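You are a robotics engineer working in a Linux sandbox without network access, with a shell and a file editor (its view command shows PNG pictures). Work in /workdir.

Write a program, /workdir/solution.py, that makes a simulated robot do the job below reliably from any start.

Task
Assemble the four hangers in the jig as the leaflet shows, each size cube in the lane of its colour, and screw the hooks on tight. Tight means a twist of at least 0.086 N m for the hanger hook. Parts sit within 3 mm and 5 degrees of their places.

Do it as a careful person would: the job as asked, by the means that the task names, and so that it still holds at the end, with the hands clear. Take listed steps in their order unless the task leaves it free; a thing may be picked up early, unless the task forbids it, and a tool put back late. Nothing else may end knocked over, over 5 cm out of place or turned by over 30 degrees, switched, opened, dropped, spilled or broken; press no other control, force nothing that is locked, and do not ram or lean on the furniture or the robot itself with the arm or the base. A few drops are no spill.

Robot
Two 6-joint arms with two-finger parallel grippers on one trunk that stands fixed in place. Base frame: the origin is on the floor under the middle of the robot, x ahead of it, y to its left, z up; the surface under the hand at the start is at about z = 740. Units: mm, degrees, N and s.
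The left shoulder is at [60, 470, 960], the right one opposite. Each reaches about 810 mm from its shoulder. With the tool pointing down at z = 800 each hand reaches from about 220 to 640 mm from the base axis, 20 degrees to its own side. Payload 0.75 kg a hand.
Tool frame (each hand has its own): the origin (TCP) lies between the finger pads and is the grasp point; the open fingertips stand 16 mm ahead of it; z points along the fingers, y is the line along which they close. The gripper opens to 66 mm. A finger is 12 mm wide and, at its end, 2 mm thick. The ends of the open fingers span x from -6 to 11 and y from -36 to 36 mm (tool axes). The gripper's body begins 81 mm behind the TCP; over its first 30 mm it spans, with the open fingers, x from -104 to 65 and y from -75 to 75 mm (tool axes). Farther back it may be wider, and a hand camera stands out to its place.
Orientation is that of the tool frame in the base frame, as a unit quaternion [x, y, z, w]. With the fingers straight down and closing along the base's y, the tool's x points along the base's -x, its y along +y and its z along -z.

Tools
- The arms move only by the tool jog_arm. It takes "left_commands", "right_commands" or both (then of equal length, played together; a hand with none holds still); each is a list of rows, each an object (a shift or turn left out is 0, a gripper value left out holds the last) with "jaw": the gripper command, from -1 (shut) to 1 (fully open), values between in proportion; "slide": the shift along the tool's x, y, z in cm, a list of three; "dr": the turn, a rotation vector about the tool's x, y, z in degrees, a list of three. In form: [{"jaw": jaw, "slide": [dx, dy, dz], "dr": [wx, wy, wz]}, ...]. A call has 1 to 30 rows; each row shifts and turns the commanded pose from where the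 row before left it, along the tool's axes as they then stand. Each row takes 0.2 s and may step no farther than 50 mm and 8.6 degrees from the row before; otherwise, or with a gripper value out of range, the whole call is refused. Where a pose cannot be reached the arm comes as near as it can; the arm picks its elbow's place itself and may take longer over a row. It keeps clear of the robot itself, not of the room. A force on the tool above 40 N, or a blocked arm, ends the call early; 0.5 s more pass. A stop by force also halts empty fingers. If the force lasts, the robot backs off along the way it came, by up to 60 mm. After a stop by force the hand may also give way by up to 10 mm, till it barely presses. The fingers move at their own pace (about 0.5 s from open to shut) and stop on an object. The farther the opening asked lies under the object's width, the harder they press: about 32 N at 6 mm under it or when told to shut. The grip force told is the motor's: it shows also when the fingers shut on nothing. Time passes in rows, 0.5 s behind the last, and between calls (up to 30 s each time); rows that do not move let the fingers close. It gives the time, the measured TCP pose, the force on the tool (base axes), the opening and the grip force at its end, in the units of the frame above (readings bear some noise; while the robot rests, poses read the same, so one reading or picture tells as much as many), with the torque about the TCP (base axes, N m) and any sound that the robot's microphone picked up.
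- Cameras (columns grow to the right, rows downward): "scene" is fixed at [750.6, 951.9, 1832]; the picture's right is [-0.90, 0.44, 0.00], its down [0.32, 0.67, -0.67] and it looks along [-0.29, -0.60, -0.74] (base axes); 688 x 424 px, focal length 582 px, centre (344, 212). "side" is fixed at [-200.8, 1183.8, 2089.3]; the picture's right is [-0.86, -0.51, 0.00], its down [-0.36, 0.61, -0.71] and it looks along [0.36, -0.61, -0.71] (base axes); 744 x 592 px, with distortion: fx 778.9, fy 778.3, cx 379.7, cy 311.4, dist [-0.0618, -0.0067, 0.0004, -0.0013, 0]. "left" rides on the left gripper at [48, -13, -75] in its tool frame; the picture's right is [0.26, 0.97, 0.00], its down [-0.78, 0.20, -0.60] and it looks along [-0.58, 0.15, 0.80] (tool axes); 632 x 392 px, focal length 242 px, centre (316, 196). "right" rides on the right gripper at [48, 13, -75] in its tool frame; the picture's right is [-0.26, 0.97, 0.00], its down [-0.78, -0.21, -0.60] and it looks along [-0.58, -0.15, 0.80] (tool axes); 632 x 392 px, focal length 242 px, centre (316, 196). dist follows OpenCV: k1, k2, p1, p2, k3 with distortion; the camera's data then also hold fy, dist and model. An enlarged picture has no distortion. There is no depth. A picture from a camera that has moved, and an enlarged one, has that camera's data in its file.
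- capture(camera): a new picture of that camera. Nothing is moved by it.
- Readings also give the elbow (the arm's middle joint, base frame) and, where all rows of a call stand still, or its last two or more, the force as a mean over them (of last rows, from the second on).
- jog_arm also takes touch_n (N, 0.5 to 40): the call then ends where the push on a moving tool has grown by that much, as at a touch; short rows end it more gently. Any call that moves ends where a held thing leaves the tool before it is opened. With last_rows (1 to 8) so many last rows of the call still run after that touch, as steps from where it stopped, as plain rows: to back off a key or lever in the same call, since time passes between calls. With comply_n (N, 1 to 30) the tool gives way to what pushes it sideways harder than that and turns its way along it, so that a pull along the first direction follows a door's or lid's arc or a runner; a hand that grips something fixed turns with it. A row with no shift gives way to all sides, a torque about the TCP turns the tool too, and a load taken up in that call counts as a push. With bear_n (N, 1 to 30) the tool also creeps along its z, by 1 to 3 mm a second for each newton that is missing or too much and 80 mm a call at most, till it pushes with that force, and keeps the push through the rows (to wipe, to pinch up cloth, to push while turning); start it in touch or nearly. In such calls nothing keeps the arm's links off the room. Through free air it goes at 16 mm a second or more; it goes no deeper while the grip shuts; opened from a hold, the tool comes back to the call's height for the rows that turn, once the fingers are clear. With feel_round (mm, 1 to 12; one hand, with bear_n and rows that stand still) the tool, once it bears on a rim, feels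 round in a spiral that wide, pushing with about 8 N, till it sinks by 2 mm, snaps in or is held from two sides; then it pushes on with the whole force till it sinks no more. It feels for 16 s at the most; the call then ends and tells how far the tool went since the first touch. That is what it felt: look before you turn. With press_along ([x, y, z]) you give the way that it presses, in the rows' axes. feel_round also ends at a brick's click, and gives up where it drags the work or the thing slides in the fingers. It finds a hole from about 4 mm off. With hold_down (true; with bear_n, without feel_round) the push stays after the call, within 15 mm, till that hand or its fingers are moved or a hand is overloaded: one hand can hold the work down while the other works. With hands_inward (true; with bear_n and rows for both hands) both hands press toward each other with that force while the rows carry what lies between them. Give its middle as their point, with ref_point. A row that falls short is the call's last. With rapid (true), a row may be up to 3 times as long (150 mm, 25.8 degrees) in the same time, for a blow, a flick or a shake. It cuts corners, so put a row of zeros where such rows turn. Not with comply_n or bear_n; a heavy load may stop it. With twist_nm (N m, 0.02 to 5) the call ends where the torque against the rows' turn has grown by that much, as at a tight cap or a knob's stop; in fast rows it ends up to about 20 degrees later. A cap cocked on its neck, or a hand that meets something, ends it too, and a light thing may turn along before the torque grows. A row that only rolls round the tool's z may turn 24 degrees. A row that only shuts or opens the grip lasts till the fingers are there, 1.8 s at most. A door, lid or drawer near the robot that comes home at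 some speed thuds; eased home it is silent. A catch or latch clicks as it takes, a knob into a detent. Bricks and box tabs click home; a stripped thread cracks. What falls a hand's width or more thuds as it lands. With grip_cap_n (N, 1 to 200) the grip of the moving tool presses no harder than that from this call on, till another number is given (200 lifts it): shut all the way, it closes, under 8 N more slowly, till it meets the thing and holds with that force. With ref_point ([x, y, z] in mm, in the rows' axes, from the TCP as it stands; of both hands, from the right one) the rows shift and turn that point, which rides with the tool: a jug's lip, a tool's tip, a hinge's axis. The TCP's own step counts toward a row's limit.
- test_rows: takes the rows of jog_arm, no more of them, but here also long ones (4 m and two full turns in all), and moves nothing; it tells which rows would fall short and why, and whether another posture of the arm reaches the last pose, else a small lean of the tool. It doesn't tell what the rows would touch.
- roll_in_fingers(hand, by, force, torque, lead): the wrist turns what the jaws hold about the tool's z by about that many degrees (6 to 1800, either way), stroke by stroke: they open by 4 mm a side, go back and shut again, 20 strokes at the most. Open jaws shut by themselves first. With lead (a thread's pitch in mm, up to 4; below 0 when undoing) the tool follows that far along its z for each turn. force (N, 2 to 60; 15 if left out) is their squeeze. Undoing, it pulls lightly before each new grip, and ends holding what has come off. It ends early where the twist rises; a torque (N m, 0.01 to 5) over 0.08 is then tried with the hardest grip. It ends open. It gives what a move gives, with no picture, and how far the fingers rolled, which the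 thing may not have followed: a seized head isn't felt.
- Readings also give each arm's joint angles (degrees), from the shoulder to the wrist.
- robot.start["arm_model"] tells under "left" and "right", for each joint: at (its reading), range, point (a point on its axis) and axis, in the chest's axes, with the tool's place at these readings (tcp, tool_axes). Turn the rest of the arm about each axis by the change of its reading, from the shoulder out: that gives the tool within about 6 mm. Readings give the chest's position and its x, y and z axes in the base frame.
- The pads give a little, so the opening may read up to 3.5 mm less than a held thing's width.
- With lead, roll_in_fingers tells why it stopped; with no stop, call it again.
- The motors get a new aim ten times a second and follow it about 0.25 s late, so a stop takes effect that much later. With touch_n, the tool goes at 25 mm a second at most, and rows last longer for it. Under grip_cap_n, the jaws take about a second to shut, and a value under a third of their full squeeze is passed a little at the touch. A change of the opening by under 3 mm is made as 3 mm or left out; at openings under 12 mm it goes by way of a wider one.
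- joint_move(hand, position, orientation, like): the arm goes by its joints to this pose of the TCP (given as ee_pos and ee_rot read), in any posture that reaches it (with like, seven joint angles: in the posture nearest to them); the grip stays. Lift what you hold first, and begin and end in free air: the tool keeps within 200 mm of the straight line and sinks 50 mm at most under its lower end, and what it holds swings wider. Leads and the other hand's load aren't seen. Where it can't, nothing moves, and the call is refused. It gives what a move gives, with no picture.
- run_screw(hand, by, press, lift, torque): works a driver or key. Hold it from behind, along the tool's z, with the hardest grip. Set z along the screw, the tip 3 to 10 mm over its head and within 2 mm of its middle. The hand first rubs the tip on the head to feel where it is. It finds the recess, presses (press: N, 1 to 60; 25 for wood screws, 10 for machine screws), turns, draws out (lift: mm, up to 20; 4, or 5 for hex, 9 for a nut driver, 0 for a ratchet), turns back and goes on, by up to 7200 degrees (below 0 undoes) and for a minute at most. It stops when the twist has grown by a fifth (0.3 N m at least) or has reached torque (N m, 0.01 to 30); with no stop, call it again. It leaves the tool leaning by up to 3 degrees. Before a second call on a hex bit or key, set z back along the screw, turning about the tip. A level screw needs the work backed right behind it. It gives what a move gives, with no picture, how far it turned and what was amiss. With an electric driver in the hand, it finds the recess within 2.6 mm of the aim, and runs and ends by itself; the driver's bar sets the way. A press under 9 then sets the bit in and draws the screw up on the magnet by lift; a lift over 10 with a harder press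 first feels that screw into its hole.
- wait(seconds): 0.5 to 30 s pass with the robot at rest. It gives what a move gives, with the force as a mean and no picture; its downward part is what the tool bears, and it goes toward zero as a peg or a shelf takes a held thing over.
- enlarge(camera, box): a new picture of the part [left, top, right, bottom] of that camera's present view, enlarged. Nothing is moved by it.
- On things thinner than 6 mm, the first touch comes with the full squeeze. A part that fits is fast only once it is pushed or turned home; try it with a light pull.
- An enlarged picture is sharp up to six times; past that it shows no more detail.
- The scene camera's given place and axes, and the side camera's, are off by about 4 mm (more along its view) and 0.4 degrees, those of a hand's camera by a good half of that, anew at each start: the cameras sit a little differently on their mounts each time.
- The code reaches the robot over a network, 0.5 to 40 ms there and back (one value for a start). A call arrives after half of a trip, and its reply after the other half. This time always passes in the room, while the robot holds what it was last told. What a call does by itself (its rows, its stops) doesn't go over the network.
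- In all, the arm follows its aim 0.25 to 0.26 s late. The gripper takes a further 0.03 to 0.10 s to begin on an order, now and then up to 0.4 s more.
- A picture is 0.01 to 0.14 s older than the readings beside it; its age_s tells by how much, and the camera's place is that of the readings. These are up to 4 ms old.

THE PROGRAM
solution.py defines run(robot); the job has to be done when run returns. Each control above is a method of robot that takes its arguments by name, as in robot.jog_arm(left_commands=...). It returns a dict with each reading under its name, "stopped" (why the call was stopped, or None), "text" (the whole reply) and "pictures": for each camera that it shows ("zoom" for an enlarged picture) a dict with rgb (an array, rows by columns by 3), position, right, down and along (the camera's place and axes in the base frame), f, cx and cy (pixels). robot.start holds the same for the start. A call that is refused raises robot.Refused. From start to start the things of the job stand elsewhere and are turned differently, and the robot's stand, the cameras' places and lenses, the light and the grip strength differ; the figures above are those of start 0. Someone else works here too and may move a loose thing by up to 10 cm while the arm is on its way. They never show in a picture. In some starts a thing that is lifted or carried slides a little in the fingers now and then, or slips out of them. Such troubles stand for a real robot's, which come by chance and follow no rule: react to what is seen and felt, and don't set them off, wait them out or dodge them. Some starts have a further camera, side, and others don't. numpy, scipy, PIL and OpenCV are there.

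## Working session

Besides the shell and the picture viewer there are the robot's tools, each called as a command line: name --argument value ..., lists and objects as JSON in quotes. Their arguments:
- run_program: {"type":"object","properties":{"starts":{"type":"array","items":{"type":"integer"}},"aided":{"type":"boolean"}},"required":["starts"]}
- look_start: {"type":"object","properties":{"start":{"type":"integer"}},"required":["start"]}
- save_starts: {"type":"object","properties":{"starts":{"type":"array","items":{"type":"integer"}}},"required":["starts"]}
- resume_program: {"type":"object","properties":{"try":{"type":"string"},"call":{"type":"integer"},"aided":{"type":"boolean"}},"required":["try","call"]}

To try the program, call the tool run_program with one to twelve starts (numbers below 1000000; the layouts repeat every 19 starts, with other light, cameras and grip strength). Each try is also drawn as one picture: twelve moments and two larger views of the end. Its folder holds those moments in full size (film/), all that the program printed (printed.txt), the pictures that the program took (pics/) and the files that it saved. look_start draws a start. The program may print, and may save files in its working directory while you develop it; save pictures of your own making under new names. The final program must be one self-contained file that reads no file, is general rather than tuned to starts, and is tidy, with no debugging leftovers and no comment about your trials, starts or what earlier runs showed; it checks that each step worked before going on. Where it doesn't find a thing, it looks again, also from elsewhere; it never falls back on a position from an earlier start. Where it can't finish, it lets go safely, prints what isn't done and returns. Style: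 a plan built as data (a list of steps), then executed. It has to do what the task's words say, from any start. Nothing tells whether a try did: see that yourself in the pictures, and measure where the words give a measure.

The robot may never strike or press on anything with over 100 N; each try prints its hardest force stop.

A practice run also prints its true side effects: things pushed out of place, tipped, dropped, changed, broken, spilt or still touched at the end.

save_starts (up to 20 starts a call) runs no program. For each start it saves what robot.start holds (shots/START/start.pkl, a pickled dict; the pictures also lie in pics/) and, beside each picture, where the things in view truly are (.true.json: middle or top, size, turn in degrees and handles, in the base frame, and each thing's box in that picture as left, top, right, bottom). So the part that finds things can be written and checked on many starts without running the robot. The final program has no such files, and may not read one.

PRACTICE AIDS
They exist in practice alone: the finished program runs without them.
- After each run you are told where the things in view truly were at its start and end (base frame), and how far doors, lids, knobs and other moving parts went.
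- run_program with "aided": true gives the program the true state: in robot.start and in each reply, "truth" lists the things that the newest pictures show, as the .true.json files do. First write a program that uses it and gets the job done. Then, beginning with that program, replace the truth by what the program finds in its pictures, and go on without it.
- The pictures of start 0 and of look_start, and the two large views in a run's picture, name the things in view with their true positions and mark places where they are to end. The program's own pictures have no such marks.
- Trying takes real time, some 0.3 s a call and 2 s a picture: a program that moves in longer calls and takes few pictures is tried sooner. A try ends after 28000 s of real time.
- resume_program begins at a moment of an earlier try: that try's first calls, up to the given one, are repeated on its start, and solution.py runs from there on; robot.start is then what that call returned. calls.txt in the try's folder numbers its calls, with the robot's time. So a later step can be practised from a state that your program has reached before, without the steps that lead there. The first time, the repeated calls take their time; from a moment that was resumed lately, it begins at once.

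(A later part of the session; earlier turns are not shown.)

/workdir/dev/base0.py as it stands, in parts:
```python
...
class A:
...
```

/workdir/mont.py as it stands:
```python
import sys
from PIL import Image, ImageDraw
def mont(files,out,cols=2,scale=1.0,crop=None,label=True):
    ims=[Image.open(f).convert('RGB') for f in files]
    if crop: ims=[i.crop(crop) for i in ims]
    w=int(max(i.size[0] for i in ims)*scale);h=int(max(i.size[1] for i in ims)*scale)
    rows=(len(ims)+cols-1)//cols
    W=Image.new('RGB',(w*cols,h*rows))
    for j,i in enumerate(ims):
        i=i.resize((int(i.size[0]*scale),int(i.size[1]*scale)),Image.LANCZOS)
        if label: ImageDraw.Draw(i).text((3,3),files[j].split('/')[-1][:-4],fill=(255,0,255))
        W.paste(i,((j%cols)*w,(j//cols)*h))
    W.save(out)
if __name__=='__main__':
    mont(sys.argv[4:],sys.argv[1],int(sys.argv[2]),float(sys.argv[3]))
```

```bash
cd /workdir; cut -c1-210 runs/003_start17/printed.txt; ls runs/003_start17 runs/003_start17/pics | head -30
```

```text
/workdir/runs/003_start17
zero left t 0.8 cmd [ 425.5  359.4 1013.2] err [ 0.   0.  -0.1] [0. 0. 0.] [16.9, 5.3, 0.0, 92.4, -0.1, 83.1, 16.7] [0.4, 0.2, 0.2] [0.0, 0.04, -0.01]  wall 0.3 []
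zero left t 1.5 cmd [ 425.5  359.4 1013.2] err [ 0.   0.  -0.1] [0. 0. 0.] [16.9, 5.3, 0.0, 92.4, -0.1, 83.1, 16.7] [1.3, 0.0, 1.3] [0.0, 0.04, -0.03]  wall 0.3 []
zero left t 2.2 cmd [ 425.5  359.4 1013.2] err [-0.1  0.  -0.1] [0. 0. 0.] [16.9, 5.3, 0.0, 92.4, -0.1, 83.1, 16.7] [0.8, -1.0, 1.5] [0.02, 0.07, 0.0]  wall 0.3 []
t: 2.2
left_ee_pos: [425.4, 359.4, 1013.1]
left_ee_rot: [0.001, 1.0, 0.003, -0.006]
left_ft_force: [0.8, -1.0, 1.5]
left_mean force: [0.52, -0.06, 0.34]
left_moment: [0.02, 0.07, 0.0]
left_finger_gap: 65.9
left_gripper_force: 0.1
left_joint angles: [16.9, 5.3, 0.0, 92.4, -0.1, 83.1, 16.7]
left_elbow: [143.0, 445.1, 1253.0]
right_ee_pos: [348.7, -44.4, 966.7]
right_ee_rot: [-0.003, 1.0, -0.006, -0.005]
right_ft_force: [0.6, -0.4, 0.0]
right_mean force: [0.37, 0.75, 0.08]
right_moment: [0.0, 0.01, 0.0]
right_finger_gap: 65.9
right_gripper_force: 0.0
right_joint angles: [55.8, 34.2, 0.0, 57.4, 0.2, 89.4, 55.5]
right_elbow: [182.0, -289.9, 1175.0]
left joints allow a turn about the tool's z of: [190.0, -150.0]
chest position: [0.1, -0.0, 960.0]
chest axes: [[1.0, 0.0, 0.0], [0.0, 1.0, 0.0], [0.0, 0.0, 1.0]]
park left t 4.3 cmd [ 300.  560. 1050.] err [ 0.6  1.7 -0.8] [-0.44 -0.27 -0.02] [-21.3, -19.2, 0.0, 111.9, 0.5, 87.2, -11.3] [2.3, 0.7, 0.4] [0.07, -0.11, 0.02]  wall 0.8 []
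park right t 6.8 cmd [ 330. -300. 1100.] err [ 1.3  0.1 -2.2] [ 0.54  0.21 -0.19] [31.7, -7.2, 0.0, 90.9, 0.6, 96.1, 11.9] [2.7, 1.6, 0.5] [0.03, -0.1, 0.01]  wall 0.9 []
park right t 8.6 cmd [ 330. -480. 1100.] err [ 1.7  0.2 -5. ] [1.15 0.34 0.11] [-2.8, -16.0, 0.0, 100.3, 1.1, 96.1, -2.8] [2.3, 1.2, 0.6] [0.02, -0.08, 0.02]  wall 0.9 []
zoom time 9.267773151397705
far left t 12.9 cmd [ 500.  100. 1000.] err [-3.3 -1.7 -2.1] [0.25 0.15 0.34] [40.5, 41.8, 0.0, 38.4, -0.2, 90.2, 0.7] [-2.4, 2.1, -0.9] [-0.02, -0.02, 0.02]  wall 1.4 []
zero left t 13.6 cmd [ 500.  100. 1000.] err [-2.6 -2.6 -1.1] [0.21 0.04 0.34] [40.5, 42.1, 0.0, 37.7, -0.2, 90.4, 0.7] [-1.1, 0.9, 0.6] [-0.01, 0.04, -0.02]  wall 0.5 []
zero left t 14.3 cmd [ 500.  100. 1000.] err [-2.6 -2.6 -1.2] [0.21 0.04 0.34] [40.5, 42.1, 0.0, 37.7, -0.2, 90.4, 0.7] [-0.5, 0.2, -0.5] [0.0, 0.02, -0.04]  wall 0.3 []
zero left t 15.1 cmd [ 500.  100. 1000.] err [-2.6 -2.6 -1.3] [0.21 0.04 0.34] [40.5, 42.1, 0.0, 37.7, -0.2, 90.4, 0.7] [-1.1, 1.3, 0.2] [-0.04, 0.03, 0.01]  wall 0.3 []
step left t 15.8 cmd [ 501.5  100.  1000. ] err [-3.6 -2.9 -1. ] [0.26 0.14 0.12] [40.5, 42.3, 0.0, 37.3, -0.2, 90.6, 0.5] [-4.2, 3.1, -2.0] [-0.05, -0.05, 0.0]  wall 0.3 []
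step left t 16.5 cmd [ 503.  100. 1000.] err [-2.1 -2.8  0. ] [0.23 0.04 0.13] [40.3, 43.5, 0.0, 34.9, -0.2, 91.9, 0.4] [-3.4, 2.7, -1.1] [-0.05, -0.02, -0.02]  wall 0.3 []
step left t 17.3 cmd [ 504.5  100.  1000. ] err [-2.6 -2.2  0.7] [0.23 0.04 0.13] [40.2, 43.7, 0.0, 34.5, -0.2, 92.1, 0.3] [-4.7, 3.6, -1.1] [-0.08, -0.05, 0.01]  wall 0.3 []
step left t 18.0 cmd [ 506.  100. 1000.] err [-1.8 -1.5  0.3] [0.32 0.   0.24] [40.0, 44.2, 0.0, 33.5, -0.2, 92.5, 0.1] [-2.4, 3.5, -2.4] [-0.06, -0.06, 0.0]  wall 0.3 []
step left t 18.8 cmd [ 507.5  100.  1000. ] err [-1.6 -1.6  0.2] [0.37 0.1  0.13] [39.9, 45.1, 0.0, 31.9, -0.2, 93.3, 0.0] [-3.9, 3.5, -1.3] [-0.05, -0.06, 0.02]  wall 0.5 []
step left t 19.5 cmd [ 509.  100. 1000.] err [-1.9 -0.6  0.4] [0.32 0.   0.24] [39.8, 45.1, 0.0, 31.7, -0.2, 93.4, -0.1] [-4.6, 3.4, -1.2] [-0.03, -0.08, 0.01]  wall 0.3 []
step left t 20.2 cmd [ 507.5  100.  1000. ] err [-0.3 -0.7  0.4] [0.32 0.   0.24] [39.8, 45.2, 0.0, 31.6, -0.2, 93.4, -0.1] [-1.2, 1.0, 0.6] [0.01, -0.02, 0.05]  wall 0.3 []
step left t 20.9 cmd [ 506.  100. 1000.] err [ 0.6 -0.6 -1.9] [0.55 0.28 0.24] [39.8, 45.3, 0.0, 32.0, -0.2, 93.3, -0.1] [2.6, -1.9, 0.7] [0.04, 0.04, -0.02]  wall 0.3 []
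step left t 21.6 cmd [ 504.5  100.  1000. ] err [ 1.8 -0.3 -5.6] [0.77 0.57 0.24] [39.8, 45.3, 0.0, 32.6, -0.2, 93.1, -0.1] [2.6, -2.7, 1.5] [0.07, 0.01, -0.02]  wall 0.3 []
step left t 22.3 cmd [ 503.  100. 1000.] err [ 3.1 -0.1 -9.2] [0.96 0.75 0.28] [39.8, 45.3, 0.0, 33.2, -0.2, 92.7, -0.1] [3.1, -4.1, 1.0] [0.05, 0.03, -0.01]  wall 0.3 []
step left t 23.0 cmd [ 501.5  100.  1000. ] err [  2.4  -0.1 -15. ] [1.27 1.24 0.17] [39.9, 45.0, 0.0, 34.9, -0.2, 92.0, 0.0] [5.2, -4.4, 0.7] [0.07, 0.05, -0.02]  wall 0.3 []
step left t 23.8 cmd [ 500.  100. 1000.] err [  2.6   0.1 -14.4] [1.27 1.24 0.17] [40.0, 44.6, 0.0, 35.5, -0.2, 91.8, 0.0] [5.8, -4.7, 0.6] [0.04, 0.07, -0.02]  wall 0.5 []
step left t 24.6 cmd [ 498.5  100.  1000. ] err [  1.9  -0.7 -15.4] [1.27 1.24 0.17] [40.2, 43.9, 0.0, 37.0, -0.2, 90.9, 0.2] [4.7, -5.2, 0.8] [0.04, 0.05, 0.0]  wall 0.3 []
step left t 25.3 cmd [ 497.  100. 1000.] err [  2.3  -0.3 -15. ] [1.27 1.24 0.17] [40.2, 43.4, 0.0, 37.9, -0.2, 90.5, 0.3] [5.7, -4.6, 1.0] [0.08, 0.05, -0.03]  wall 0.3 []
step left t 26.0 cmd [ 495.5  100.  1000. ] err [  2.5  -0.1 -15.1] [1.27 1.24 0.17] [40.3, 43.0, 0.0, 38.6, -0.2, 90.2, 0.4] [3.6, -3.4, 0.2] [-0.02, 0.02, 0.03]  wall 0.3 []
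step left t 26.7 cmd [ 494.  100. 1000.] err [  2.7  -0.1 -14.5] [1.27 1.24 0.17] [40.4, 42.6, 0.0, 39.2, -0.2, 90.0, 0.4] [5.4, -4.7, 0.6] [0.04, 0.08, -0.02]  wall 0.3 []
step left t 27.4 cmd [ 495.5  100.  1000. ] err [  1.2  -0.1 -14.2] [1.23 1.14 0.17] [40.4, 42.5, 0.0, 39.3, -0.2, 90.0, 0.4] [4.0, -2.9, 1.0] [0.03, 0.03, 0.0]  wall 0.3 []
step left t 28.1 cmd [ 497.  100. 1000.] err [ 0.7 -0.8 -8.3] [0.86 0.78 0.13] [40.4, 42.5, 0.0, 38.4, -0.2, 90.3, 0.4] [-2.2, 1.8, -1.8] [-0.06, -0.05, 0.02]  wall 0.3 []
step left t 28.9 cmd [ 498.5  100.  1000. ] err [-0.2 -1.3 -4. ] [0.45 0.32 0.12] [40.4, 42.4, 0.0, 37.7, -0.2, 90.6, 0.4] [-3.7, 2.1, -2.2] [-0.06, -0.08, -0.01]  wall 0.5 []
step left t 29.6 cmd [ 500.  100. 1000.] err [-1.2 -1.7 -0.1] [ 0.33 -0.    0.13] [40.3, 42.4, 0.0, 37.0, -0.2, 90.9, 0.4] [-4.2, 2.7, -1.4] [-0.05, -0.07, 0.02]  wall 0.3 []
step left t 30.3 cmd [ 500.   101.5 1000. ] err [-0.3 -1.4 -1.4] [0.41 0.21 0.13] [40.2, 42.5, 0.0, 37.1, -0.2, 90.9, 0.2] [0.7, -0.6, 0.7] [0.04, 0.06, 0.02]  wall 0.3 []
step left t 31.0 cmd [ 500.  103. 1000.] err [-1.  -2.1 -7.9] [0.86 0.78 0.13] [40.1, 42.5, 0.0, 38.2, -0.2, 90.4, 0.2] [3.0, -1.5, 0.9] [0.02, 0.05, 0.04]  wall 0.3 []
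step left t 31.7 cmd [ 500.   104.5 1000. ] err [ -0.3  -2.4 -11.4] [1.05 0.95 0.13] [40.0, 42.5, 0.0, 38.8, -0.2, 90.1, 0.1] [4.0, -3.9, 1.1] [0.06, 0.06, -0.04]  wall 0.3 []
step left t 32.4 cmd [ 500.  106. 1000.] err [  0.7  -1.4 -13. ] [1.19 1.03 0.28] [39.8, 42.5, 0.0, 39.1, -0.2, 90.0, -0.1] [5.0, -4.0, 2.0] [0.07, 0.03, 0.02]  wall 0.3 []
step left t 33.1 cmd [ 500.   107.5 1000. ] err [  0.2  -1.9 -14.9] [1.38 1.21 0.18] [39.7, 42.2, 0.0, 40.0, -0.2, 89.6, -0.2] [4.9, -4.2, 1.8] [0.06, 0.05, -0.01]  wall 0.3 []
step left t 33.9 cmd [ 500.  109. 1000.] err [  0.8  -2.  -15. ] [1.37 1.21 0.28] [39.5, 42.1, 0.0, 40.2, -0.2, 89.5, -0.3] [6.1, -4.9, 1.4] [0.05, 0.05, -0.01]  wall 0.5 []
step left t 34.6 cmd [ 500.   107.5 1000. ] err [  0.8  -0.5 -14.8] [1.37 1.21 0.28] [39.5, 42.1, 0.0, 40.2, -0.2, 89.5, -0.3] [2.4, -2.9, 0.2] [0.07, -0.01, 0.0]  wall 0.3 []
step left t 35.3 cmd [ 500.  106. 1000.] err [  1.3   0.5 -11.8] [1.15 0.93 0.28] [39.5, 42.0, 0.0, 39.8, -0.2, 89.7, -0.3] [-0.8, 0.2, -1.0] [0.0, -0.07, 0.04]  wall 0.3 []
step left t 36.0 cmd [ 500.   104.5 1000. ] err [ 2.1  1.5 -7. ] [0.88 0.54 0.29] [39.6, 42.0, 0.0, 38.9, -0.2, 90.1, -0.3] [-2.1, 1.9, -1.5] [-0.03, -0.03, 0.01]  wall 0.3 []
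step left t 36.7 cmd [ 500.  103. 1000.] err [ 1.3  1.2 -1.8] [0.45 0.32 0.12] [39.7, 42.0, 0.0, 38.1, -0.2, 90.5, -0.2] [-2.3, 3.0, -0.6] [-0.02, -0.05, -0.02]  wall 0.3 []
step left t 37.4 cmd [ 500.   101.5 1000. ] err [ 0.6  1.7 -1.8] [0.45 0.32 0.12] [39.8, 42.0, 0.0, 38.1, -0.2, 90.5, -0.1] [-1.7, 0.4, -0.3] [0.02, -0.01, 0.02]  wall 0.3 []
step left t 38.1 cmd [ 500.  100. 1000.] err [0.4 1.2 0.9] [ 0.33 -0.    0.13] [40.0, 42.2, 0.0, 37.1, -0.2, 90.9, 0.1] [-4.1, 3.5, -0.6] [-0.03, -0.04, -0.04]  wall 0.3 []
step left t 38.8 cmd [ 500.    98.5 1000. ] err [0.8 1.6 0.6] [ 0.33 -0.    0.13] [40.1, 42.5, 0.0, 36.6, -0.2, 91.1, 0.1] [-4.5, 3.7, -0.5] [-0.02, -0.03, -0.01]  wall 0.3 []
step left t 39.6 cmd [ 500.   97. 1000.] err [1.2 2.5 0.8] [0.37 0.1  0.13] [40.1, 43.0, 0.0, 35.6, -0.2, 91.7, 0.2] [-4.6, 2.2, -1.2] [-0.08, -0.02, 0.03]  wall 0.5 []
step left t 40.3 cmd [ 500.    95.5 1000. ] err [0.5 1.9 1. ] [ 0.33 -0.    0.13] [40.3, 43.3, 0.0, 35.0, -0.2, 91.9, 0.3] [-3.8, 2.9, -1.8] [-0.08, -0.01, -0.01]  wall 0.3 []
step left t 41.0 cmd [ 500.   94. 1000.] err [0.9 1.6 1.2] [0.23 0.04 0.13] [40.4, 44.1, 0.0, 33.6, -0.2, 92.6, 0.5] [-4.0, 3.8, -2.0] [-0.08, -0.04, 0.01]  wall 0.3 []
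step left t 41.7 cmd [ 500.    95.5 1000. ] err [ 0.9 -0.1  1.4] [0.23 0.04 0.13] [40.4, 44.2, 0.0, 33.4, -0.2, 92.7, 0.5] [-0.4, 0.7, 0.2] [-0.03, -0.04, 0.0]  wall 0.3 []
step left t 42.4 cmd [ 500.   97. 1000.] err [ 0.6 -1.4 -2.8] [0.6  0.39 0.13] [40.4, 44.2, 0.0, 34.1, -0.2, 92.3, 0.5] [2.8, -2.1, 1.8] [0.03, 0.04, 0.0]  wall 0.3 []
step left t 43.1 cmd [ 500.    98.5 1000. ] err [ -0.3  -2.  -10.7] [1.05 0.95 0.13] [40.4, 44.3, 0.0, 35.4, -0.2, 91.8, 0.5] [4.8, -3.3, 1.1] [0.01, 0.03, 0.04]  wall 0.3 []
step left t 43.8 cmd [ 500.  100. 1000.] err [  0.3  -2.5 -13.1] [1.19 1.02 0.13] [40.3, 44.3, 0.0, 35.8, -0.2, 91.6, 0.4] [5.7, -4.7, 1.3] [0.06, 0.05, 0.02]  wall 0.3 []
step left t 44.5 cmd [ 500.   100.  1001.5] err [  0.5  -2.3 -15.6] [1.23 1.14 0.17] [40.3, 44.3, 0.0, 36.0, -0.2, 91.4, 0.3] [4.6, -4.6, 1.2] [0.03, 0.03, 0.03]  wall 0.3 []
step left t 45.3 cmd [ 500.  100. 1003.] err [  0.2  -1.9 -13.2] [1.08 1.06 0.13] [40.3, 44.2, 0.0, 35.5, -0.2, 91.9, 0.3] [-1.4, 0.7, -2.3] [-0.02, 0.0, 0.0]  wall 0.5 []
step left t 46.0 cmd [ 500.   100.  1004.5] err [  0.3  -1.9 -11. ] [1.01 0.85 0.13] [40.2, 44.1, 0.0, 34.9, -0.2, 92.4, 0.3] [-2.3, 1.4, -1.0] [-0.06, -0.05, -0.01]  wall 0.3 []
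step left t 46.7 cmd [ 500.  100. 1006.] err [  0.3  -1.9 -12. ] [1.01 0.85 0.13] [40.2, 44.1, 0.0, 34.8, -0.2, 92.4, 0.3] [1.3, -1.5, 0.5] [-0.03, -0.05, 0.0]  wall 0.3 []
step left t 47.4 cmd [ 500.   100.  1007.5] err [ 0.  -1.3 -8. ] [0.82 0.67 0.13] [40.2, 44.0, 0.0, 34.0, -0.2, 93.1, 0.3] [-2.3, 1.6, -0.8] [-0.07, -0.05, 0.02]  wall 0.3 []
step left t 48.1 cmd [ 500.  100. 1009.] err [ 0.2 -1.2 -6.6] [0.78 0.56 0.13] [40.2, 44.0, 0.0, 33.4, -0.2, 93.5, 0.3] [-2.8, 2.1, -1.6] [-0.05, -0.03, 0.02]  wall 0.3 []
step left t 48.8 cmd [ 500.   100.  1007.5] err [ 0.4 -1.4 -5.2] [0.64 0.49 0.13] [40.2, 44.1, 0.0, 33.4, -0.2, 93.5, 0.3] [2.2, -2.6, 1.9] [0.04, 0.04, 0.03]  wall 0.3 []
step left t 49.5 cmd [ 500.  100. 1006.] err [ 0.2 -1.4 -8.7] [0.97 0.74 0.14] [40.2, 44.1, 0.0, 34.2, -0.2, 92.9, 0.3] [4.1, -3.7, 1.8] [0.04, 0.08, -0.02]  wall 0.3 []
step left t 50.3 cmd [ 500.   100.  1004.5] err [ 0.5 -1.4 -7.2] [0.86 0.78 0.13] [40.2, 44.1, 0.0, 34.3, -0.2, 92.8, 0.3] [2.3, -2.1, 0.8] [0.03, 0.03, 0.02]  wall 0.3 []
step left t 51.0 cmd [ 500.  100. 1003.] err [  0.6  -1.4 -10.7] [1.05 0.95 0.13] [40.2, 44.1, 0.0, 35.1, -0.2, 92.2, 0.3] [4.5, -3.8, 1.8] [0.08, 0.02, 0.02]  wall 0.5 []
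step left t 51.7 cmd [ 500.   100.  1001.5] err [  0.4  -1.3 -13.9] [1.23 1.14 0.17] [40.2, 44.2, 0.0, 36.0, -0.2, 91.7, 0.3] [5.0, -4.3, 2.0] [0.04, 0.06, 0.02]  wall 0.3 []
step left t 52.4 cmd [ 500.  100. 1000.] err [  0.9  -1.3 -13.4] [1.23 1.14 0.17] [40.2, 44.1, 0.0, 36.2, -0.2, 91.4, 0.2] [4.4, -4.5, 1.1] [0.07, 0.09, 0.01]  wall 0.3 []
step left t 53.1 cmd [500.  100.  998.5] err [  0.6  -1.1 -13.7] [1.27 1.24 0.17] [40.2, 44.1, 0.0, 36.7, -0.2, 91.1, 0.2] [5.6, -4.6, 1.7] [0.05, 0.03, 0.0]  wall 0.3 []
step left t 53.9 cmd [500. 100. 997.] err [  0.9  -1.3 -12.3] [1.23 1.14 0.17] [40.2, 44.1, 0.0, 36.8, -0.2, 90.9, 0.2] [5.0, -3.8, 2.3] [0.05, 0.07, 0.0]  wall 0.3 []
step left t 54.6 cmd [500.  100.  995.5] err [  1.2  -1.4 -13.6] [1.23 1.14 0.17] [40.2, 43.9, 0.0, 37.5, -0.2, 90.3, 0.2] [3.1, -2.6, 0.0] [-0.04, -0.01, 0.02]  wall 0.3 []
step left t 55.3 cmd [500. 100. 994.] err [  1.   -1.8 -13. ] [1.23 1.14 0.17] [40.2, 44.0, 0.0, 37.6, -0.2, 90.2, 0.2] [4.4, -3.6, 1.1] [0.04, 0.03, 0.01]  wall 0.3 []
step left t 56.0 cmd [500.  100.  995.5] err [  0.9  -1.7 -14.4] [1.23 1.13 0.13] [40.2, 43.9, 0.0, 37.6, -0.2, 90.1, 0.2] [0.5, -0.1, -0.7] [-0.03, -0.08, 0.0]  wall 0.3 []
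step left t 56.7 cmd [500. 100. 997.] err [  0.8  -1.1 -14.4] [1.23 1.14 0.17] [40.2, 43.9, 0.0, 37.4, -0.2, 90.4, 0.2] [-0.2, -0.1, -1.6] [-0.06, -0.09, 0.01]  wall 0.5 []
step left t 57.4 cmd [500.  100.  998.5] err [  0.6  -0.9 -14.7] [1.23 1.14 0.17] [40.2, 43.8, 0.0, 37.2, -0.2, 90.6, 0.2] [0.0, 0.7, -1.2] [-0.08, -0.07, 0.02]  wall 0.3 []
step left t 58.1 cmd [ 500.  100. 1000.] err [  0.7  -1.  -11.3] [1.01 0.85 0.13] [40.2, 43.8, 0.0, 36.5, -0.2, 91.1, 0.2] [-0.8, 1.6, -1.6] [-0.05, -0.06, 0.03]  wall 0.3 []
runs/003_start17:
calls.txt
film
film.png
log.pkl
pics
printed.txt
solution.py

runs/003_start17/pics:
000_left.json
000_left.png
000_right.json
000_right.png
000_scene.json
000_scene.png
000_side.json
000_side.png
008_zoom.json
008_zoom.png
009_zoom.json
009_zoom.png
010_zoom.json
010_zoom.png
011_zoom.json
011_zoom.png
012_zoom.json
012_zoom.png
013_zoom.json
013_zoom.png
```

```bash
cd /workdir; cat > dev/kin0.py <<'E'
import numpy as np, pickle
from scipy.spatial.transform import Rotation as Rot
def rot(ax,a):
    return Rot.from_rotvec(np.array(ax,float)*a).as_matrix()
class Kin:
    def __init__(s,m,chest):
        idx=[i for i in range(7) if np.linalg.norm(m['axis'][i])>0.5]
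        s.idx=idx
        s.at=np.radians(np.array(m['at'])[idx]); s.pt=np.array(m['point'])[idx]+chest
        s.ax=np.array(m['axis'])[idx]; s.ax/=np.linalg.norm(s.ax,axis=1)[:,None]
        s.tcp=np.array(m['tcp'])+chest; s.R=Rot.from_matrix(np.array(m['tool_axes']).T).as_matrix()
    def fk(s,q,jac=False):
        R=np.eye(3);t=np.zeros(3);A=[];P=[]
        for i in range(6):
            A.append(R@s.ax[i]);P.append(R@s.pt[i]+t)
            r=rot(s.ax[i],q[i]-s.at[i]); t=t+R@(s.pt[i]-r@s.pt[i]); R=R@r
        p=R@s.tcp+t
        if not jac: return p,R@s.R
        J=np.array([np.r_[np.cross(a,p-o),a] for a,o in zip(A,P)]).T
        return p,R@s.R,J,P
    def ik(s,p,R,q):
        q=np.array(q,float)
        for _ in range(30):
            pp,RR,J,_=s.fk(q,True)
            e=np.r_[p-pp,Rot.from_matrix(R@RR.T).as_rotvec()]
            d=np.linalg.solve(J,e); q+=d*min(1,0.3/max(1e-9,abs(d).max()))
            if abs(d).max()<1e-7: break
        return q
E
cat > /tmp/an.py <<'E'
import sys; sys.path.insert(0,'/workdir/dev')
from kin0 import *
np.set_printoptions(suppress=True,linewidth=200)
st=pickle.load(open('shots/17/start.pkl','rb'))
L=pickle.load(open('runs/003_start17/log.pkl','rb'))
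K={s:Kin(st['arm_model'][s],np.array([0,0,960.])) for s in('left','right')}
for s in K:
    p,R,J,P=K[s].fk(np.zeros(6),True); print(s,p.round(1),R.round(3),np.array(P).round(1),J[3:].T.round(3))
for e in L:
    s=e['side'];k=K[s];r=e['r']
    qm=np.radians(np.array(r[s+'_joint angles'])[k.idx])
    qc=k.ik(e['cp'],e['cR'],qm)
    q2=k.ik(np.array(r[s+'_ee_pos']),Rot.from_quat(r[s+'_ee_rot']).as_matrix(),qm)
    print(e['tag'],np.degrees(qc).round(2),np.degrees(qm-qc).round(2),(k.fk(qm)[0]-r[s+'_ee_pos']).round(1))
E
python3 /tmp/an.py | cut -c1-150 | head -75
```

```text
left [ 119.6  470.  1759.7] [[ 1.     0.001 -0.001]
 [-0.001  1.    -0.   ]
 [ 0.001  0.     1.   ]] [[  60.   470.   912. ]
 [  60.   470.   960. ]
 [ 119.6  470.  1259.9]
 [ 119.6  470.  1459.9]
 [ 119.6  470.  1560. ]
 [ 119.6  470.  1664.7]] [[ 0.  0. -1.]
 [-0.  1.  0.]
 [-0.  1.  0.]
 [-0.  0. -1.]
 [-0.  1.  0.]
 [-0.  0. -1.]]
right [ 119.3 -470.  1759.7] [[ 1.    -0.001 -0.001]
 [ 0.001  1.    -0.   ]
 [ 0.001  0.     1.   ]] [[  60.  -470.   911.9]
 [  60.  -470.   960. ]
 [ 119.5 -470.  1260. ]
 [ 119.4 -470.  1460. ]
 [ 119.4 -470.  1560. ]
 [ 119.4 -470.  1664.7]] [[ 0.  0.  1.]
 [ 0.  1.  0.]
 [ 0.  1.  0.]
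 [-0. -0.  1.]
 [ 0.  1.  0.]
 [-0.  0.  1.]]
zero [16.9   5.35 92.35 -0.12 83.09 16.75] [ 0.   -0.05  0.05  0.02  0.01 -0.05] [-0.3  0.   0.2]
zero [16.9   5.35 92.35 -0.12 83.09 16.75] [ 0.   -0.05  0.05  0.02  0.01 -0.05] [-0.3  0.   0.2]
zero [16.9   5.35 92.35 -0.12 83.09 16.75] [ 0.   -0.05  0.05  0.02  0.01 -0.05] [-0.2  0.   0.2]
park [-20.55 -19.38 111.86  -0.01  87.55 -10.6 ] [-0.75  0.18  0.04  0.51 -0.35 -0.7 ] [ 0.1  0.3 -0.2]
park [32.2  -7.28 90.66  0.01 96.66 12.15] [-0.5   0.08  0.24  0.59 -0.56 -0.25] [0.3 0.  0.5]
park [ -2.11 -16.43  99.71  -0.    96.77  -2.17] [-0.69  0.43  0.59  1.1  -0.67 -0.63] [ 0.   0.3 -0.1]
far [40.07 42.06 37.58 -0.01 90.39  0.01] [ 0.43 -0.26  0.82 -0.19 -0.19  0.69] [-0.3 -0.1  0.1]
zero [40.07 42.06 37.58 -0.01 90.39  0.01] [ 0.43  0.04  0.12 -0.19  0.01  0.69] [-0. -0.  0.]
zero [40.07 42.06 37.58 -0.01 90.39  0.01] [ 0.43  0.04  0.12 -0.19  0.01  0.69] [-0.  -0.   0.1]
zero [40.07 42.06 37.58 -0.01 90.39  0.01] [ 0.43  0.04  0.12 -0.19  0.01  0.69] [-0.  -0.   0.2]
step [39.96 42.55 36.69  0.01 90.8  -0.09] [ 0.54 -0.25  0.61 -0.21 -0.2   0.59] [-0.2 -0.   0.1]
step [39.86 43.05 35.77  0.02 91.22 -0.19] [ 0.44  0.45 -0.87 -0.22  0.68  0.59] [-0.2 -0.   0. ]
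step [39.76 43.57 34.81  0.04 91.66 -0.29] [ 0.44  0.13 -0.31 -0.24  0.44  0.59] [-0.2 -0.1 -0.5]
step [39.66 44.11 33.81  0.06 92.12 -0.39] [ 0.34  0.09 -0.31 -0.26  0.38  0.49] [-0.2 -0.1  0.3]
step [39.56 44.67 32.76  0.08 92.6  -0.48] [ 0.34  0.43 -0.86 -0.28  0.7   0.48] [-0.1 -0.2 -0.1]
step [39.46 45.26 31.66  0.09 93.12 -0.58] [ 0.34 -0.16  0.04 -0.29  0.28  0.48] [-0.6 -0.5  0.8]
step [39.56 44.67 32.76  0.08 92.6  -0.48] [ 0.24  0.53 -1.16 -0.28  0.8   0.38] [-0.4 -0.6  0.4]
step [39.66 44.11 33.81  0.06 92.12 -0.39] [ 0.14  1.19 -1.81 -0.26  1.18  0.29] [-0.2 -0.4 -0.6]
step [39.76 43.57 34.81  0.04 91.66 -0.29] [ 0.04  1.73 -2.21 -0.24  1.44  0.19] [-0.5 -0.3 -0.1]
step [39.86 43.05 35.77  0.02 91.22 -0.19] [-0.06  2.25 -2.57 -0.22  1.48  0.09] [-0.3 -0.4  0.3]
step [39.96 42.55 36.69  0.01 90.8  -0.09] [-0.06  2.45 -1.79 -0.21  1.2   0.09] [-0.2  0.  -0.2]
step [40.07 42.06 37.58 -0.01 90.39  0.01] [-0.07  2.54 -2.08 -0.19  1.41 -0.01] [-0.3 -0.3 -0. ]
step [40.17 41.59 38.44 -0.03 90.    0.11] [ 0.03  2.31 -1.44 -0.17  0.9   0.09] [-0.3 -0.3 -0. ]
step [40.27 41.14 39.27 -0.05 89.63  0.22] [-0.07  2.26 -1.37 -0.15  0.87  0.08] [-0.1  0.  -0.3]
step [40.37 40.69 40.08 -0.07 89.27  0.32] [-0.07  2.31 -1.48 -0.13  0.93  0.08] [-0.2 -0.3 -0. ]
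step [40.48 40.26 40.86 -0.08 88.92  0.42] [-0.08  2.34 -1.66 -0.12  1.08 -0.02] [-0.4 -0.3  0.1]
step [40.37 40.69 40.08 -0.07 89.27  0.32] [ 0.03  1.81 -0.78 -0.13  0.73  0.08] [-0.6 -0.1  0.2]
step [40.27 41.14 39.27 -0.05 89.63  0.22] [ 0.13  1.36 -0.87 -0.15  0.67  0.18] [-0.6 -0.3 -0.7]
step [40.17 41.59 38.44 -0.03 90.    0.11] [ 0.23  0.81 -0.74 -0.17  0.6   0.29] [-0.6 -0.3 -0.2]
step [40.07 42.06 37.58 -0.01 90.39  0.01] [ 0.23  0.34 -0.58 -0.19  0.51  0.39] [ 0.1  0.4 -0.3]
step [39.94 41.67 38.3   0.01 90.07 -0.11] [ 0.26  0.83 -1.2  -0.21  0.83  0.31] [-0.3 -0.5 -0.5]
step [39.82 41.28 39.01  0.03 89.75 -0.23] [ 0.28  1.22 -0.81 -0.23  0.65  0.43] [ 0.2  0.2 -0. ]
step [39.7  40.9  39.69  0.05 89.44 -0.35] [ 0.3   1.6  -0.89 -0.25  0.66  0.45] [-0.3  0.1  0.2]
step [39.57 40.54 40.36  0.07 89.14 -0.47] [ 0.23  1.96 -1.26 -0.27  0.86  0.37] [-0.4 -0.6  0.1]
step [39.45 40.18 41.01  0.09 88.85 -0.59] [ 0.25  2.02 -1.01 -0.29  0.75  0.39] [-0.1 -0.   0.1]
step [39.33 39.83 41.64  0.12 88.57 -0.72] [ 0.17  2.27 -1.44 -0.32  0.93  0.42] [0.3 0.3 0.1]
step [39.45 40.18 41.01  0.09 88.85 -0.59] [ 0.05  1.92 -0.81 -0.29  0.65  0.29] [ 0.3  0.3 -0.1]
step [39.57 40.54 40.36  0.07 89.14 -0.47] [-0.07  1.46 -0.56 -0.27  0.56  0.17] [0.1 0.5 0.1]
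step [39.7  40.9  39.69  0.05 89.44 -0.35] [-0.1   1.1  -0.79 -0.25  0.66  0.05] [-0.5 -0.4  0.2]
step [39.82 41.28 39.01  0.03 89.75 -0.23] [-0.12  0.72 -0.91 -0.23  0.75  0.03] [ 0.1  0.2 -0.6]
step [39.94 41.67 38.3   0.01 90.07 -0.11] [-0.14  0.33 -0.2  -0.21  0.43  0.01] [ 0.2  0.4 -0.6]
step [40.07 42.06 37.58 -0.01 90.39  0.01] [-0.07  0.14 -0.48 -0.19  0.51  0.09] [0.1 0.1 0.2]
step [40.19 42.47 36.83 -0.03 90.73  0.13] [-0.09  0.03 -0.23 -0.17  0.37 -0.03] [-0.4 -0.1  0.2]
step [40.31 42.89 36.07 -0.05 91.08  0.25] [-0.21  0.11 -0.47 -0.15  0.62 -0.05] [-0.2  0.1  0.4]
step [40.43 43.32 35.27 -0.07 91.45  0.37] [-0.13 -0.02 -0.27 -0.13  0.45 -0.07] [-0.1  0.   0.5]
step [40.55 43.77 34.44 -0.1  91.83  0.49] [-0.15  0.33 -0.84 -0.1   0.77  0.01] [-0.   0.1 -0.2]
step [40.43 43.32 35.27 -0.07 91.45  0.37] [-0.03  0.88 -1.87 -0.13  1.25  0.13] [ 0.1  0.2 -0.3]
step [40.31 42.89 36.07 -0.05 91.08  0.25] [ 0.09  1.31 -1.97 -0.15  1.22  0.25] [0.2 0.2 0.1]
step [40.19 42.47 36.83 -0.03 90.73  0.13] [ 0.21  1.83 -1.43 -0.17  1.07  0.37] [ 0.1  0.2 -0.1]
```

```bash
cd /workdir; P=runs/003_start17/pics; python3 mont.py /tmp/a.png 2 1 $P/00[89]_zoom.png $P/01[0-3]_zoom.png;  python3 mont.py /tmp/b.png 2 1 $P/01[4-7]_zoom.png $P/02[26]_zoom.png; ls $P | tail -3; cat $P/022_zoom.json
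```

```text
026_zoom.png
027_zoom.json
027_zoom.png
{"position": [189.5, -160.7, 1849.6], "right": [0.7008, -0.7134, 0.0], "down": [-0.6814, -0.6693, -0.2961], "along": [0.2112, 0.2075, -0.9552], "f": 3391.1, "cx": 805.4, "cy": 764.0, "age_s": 0.095}
```

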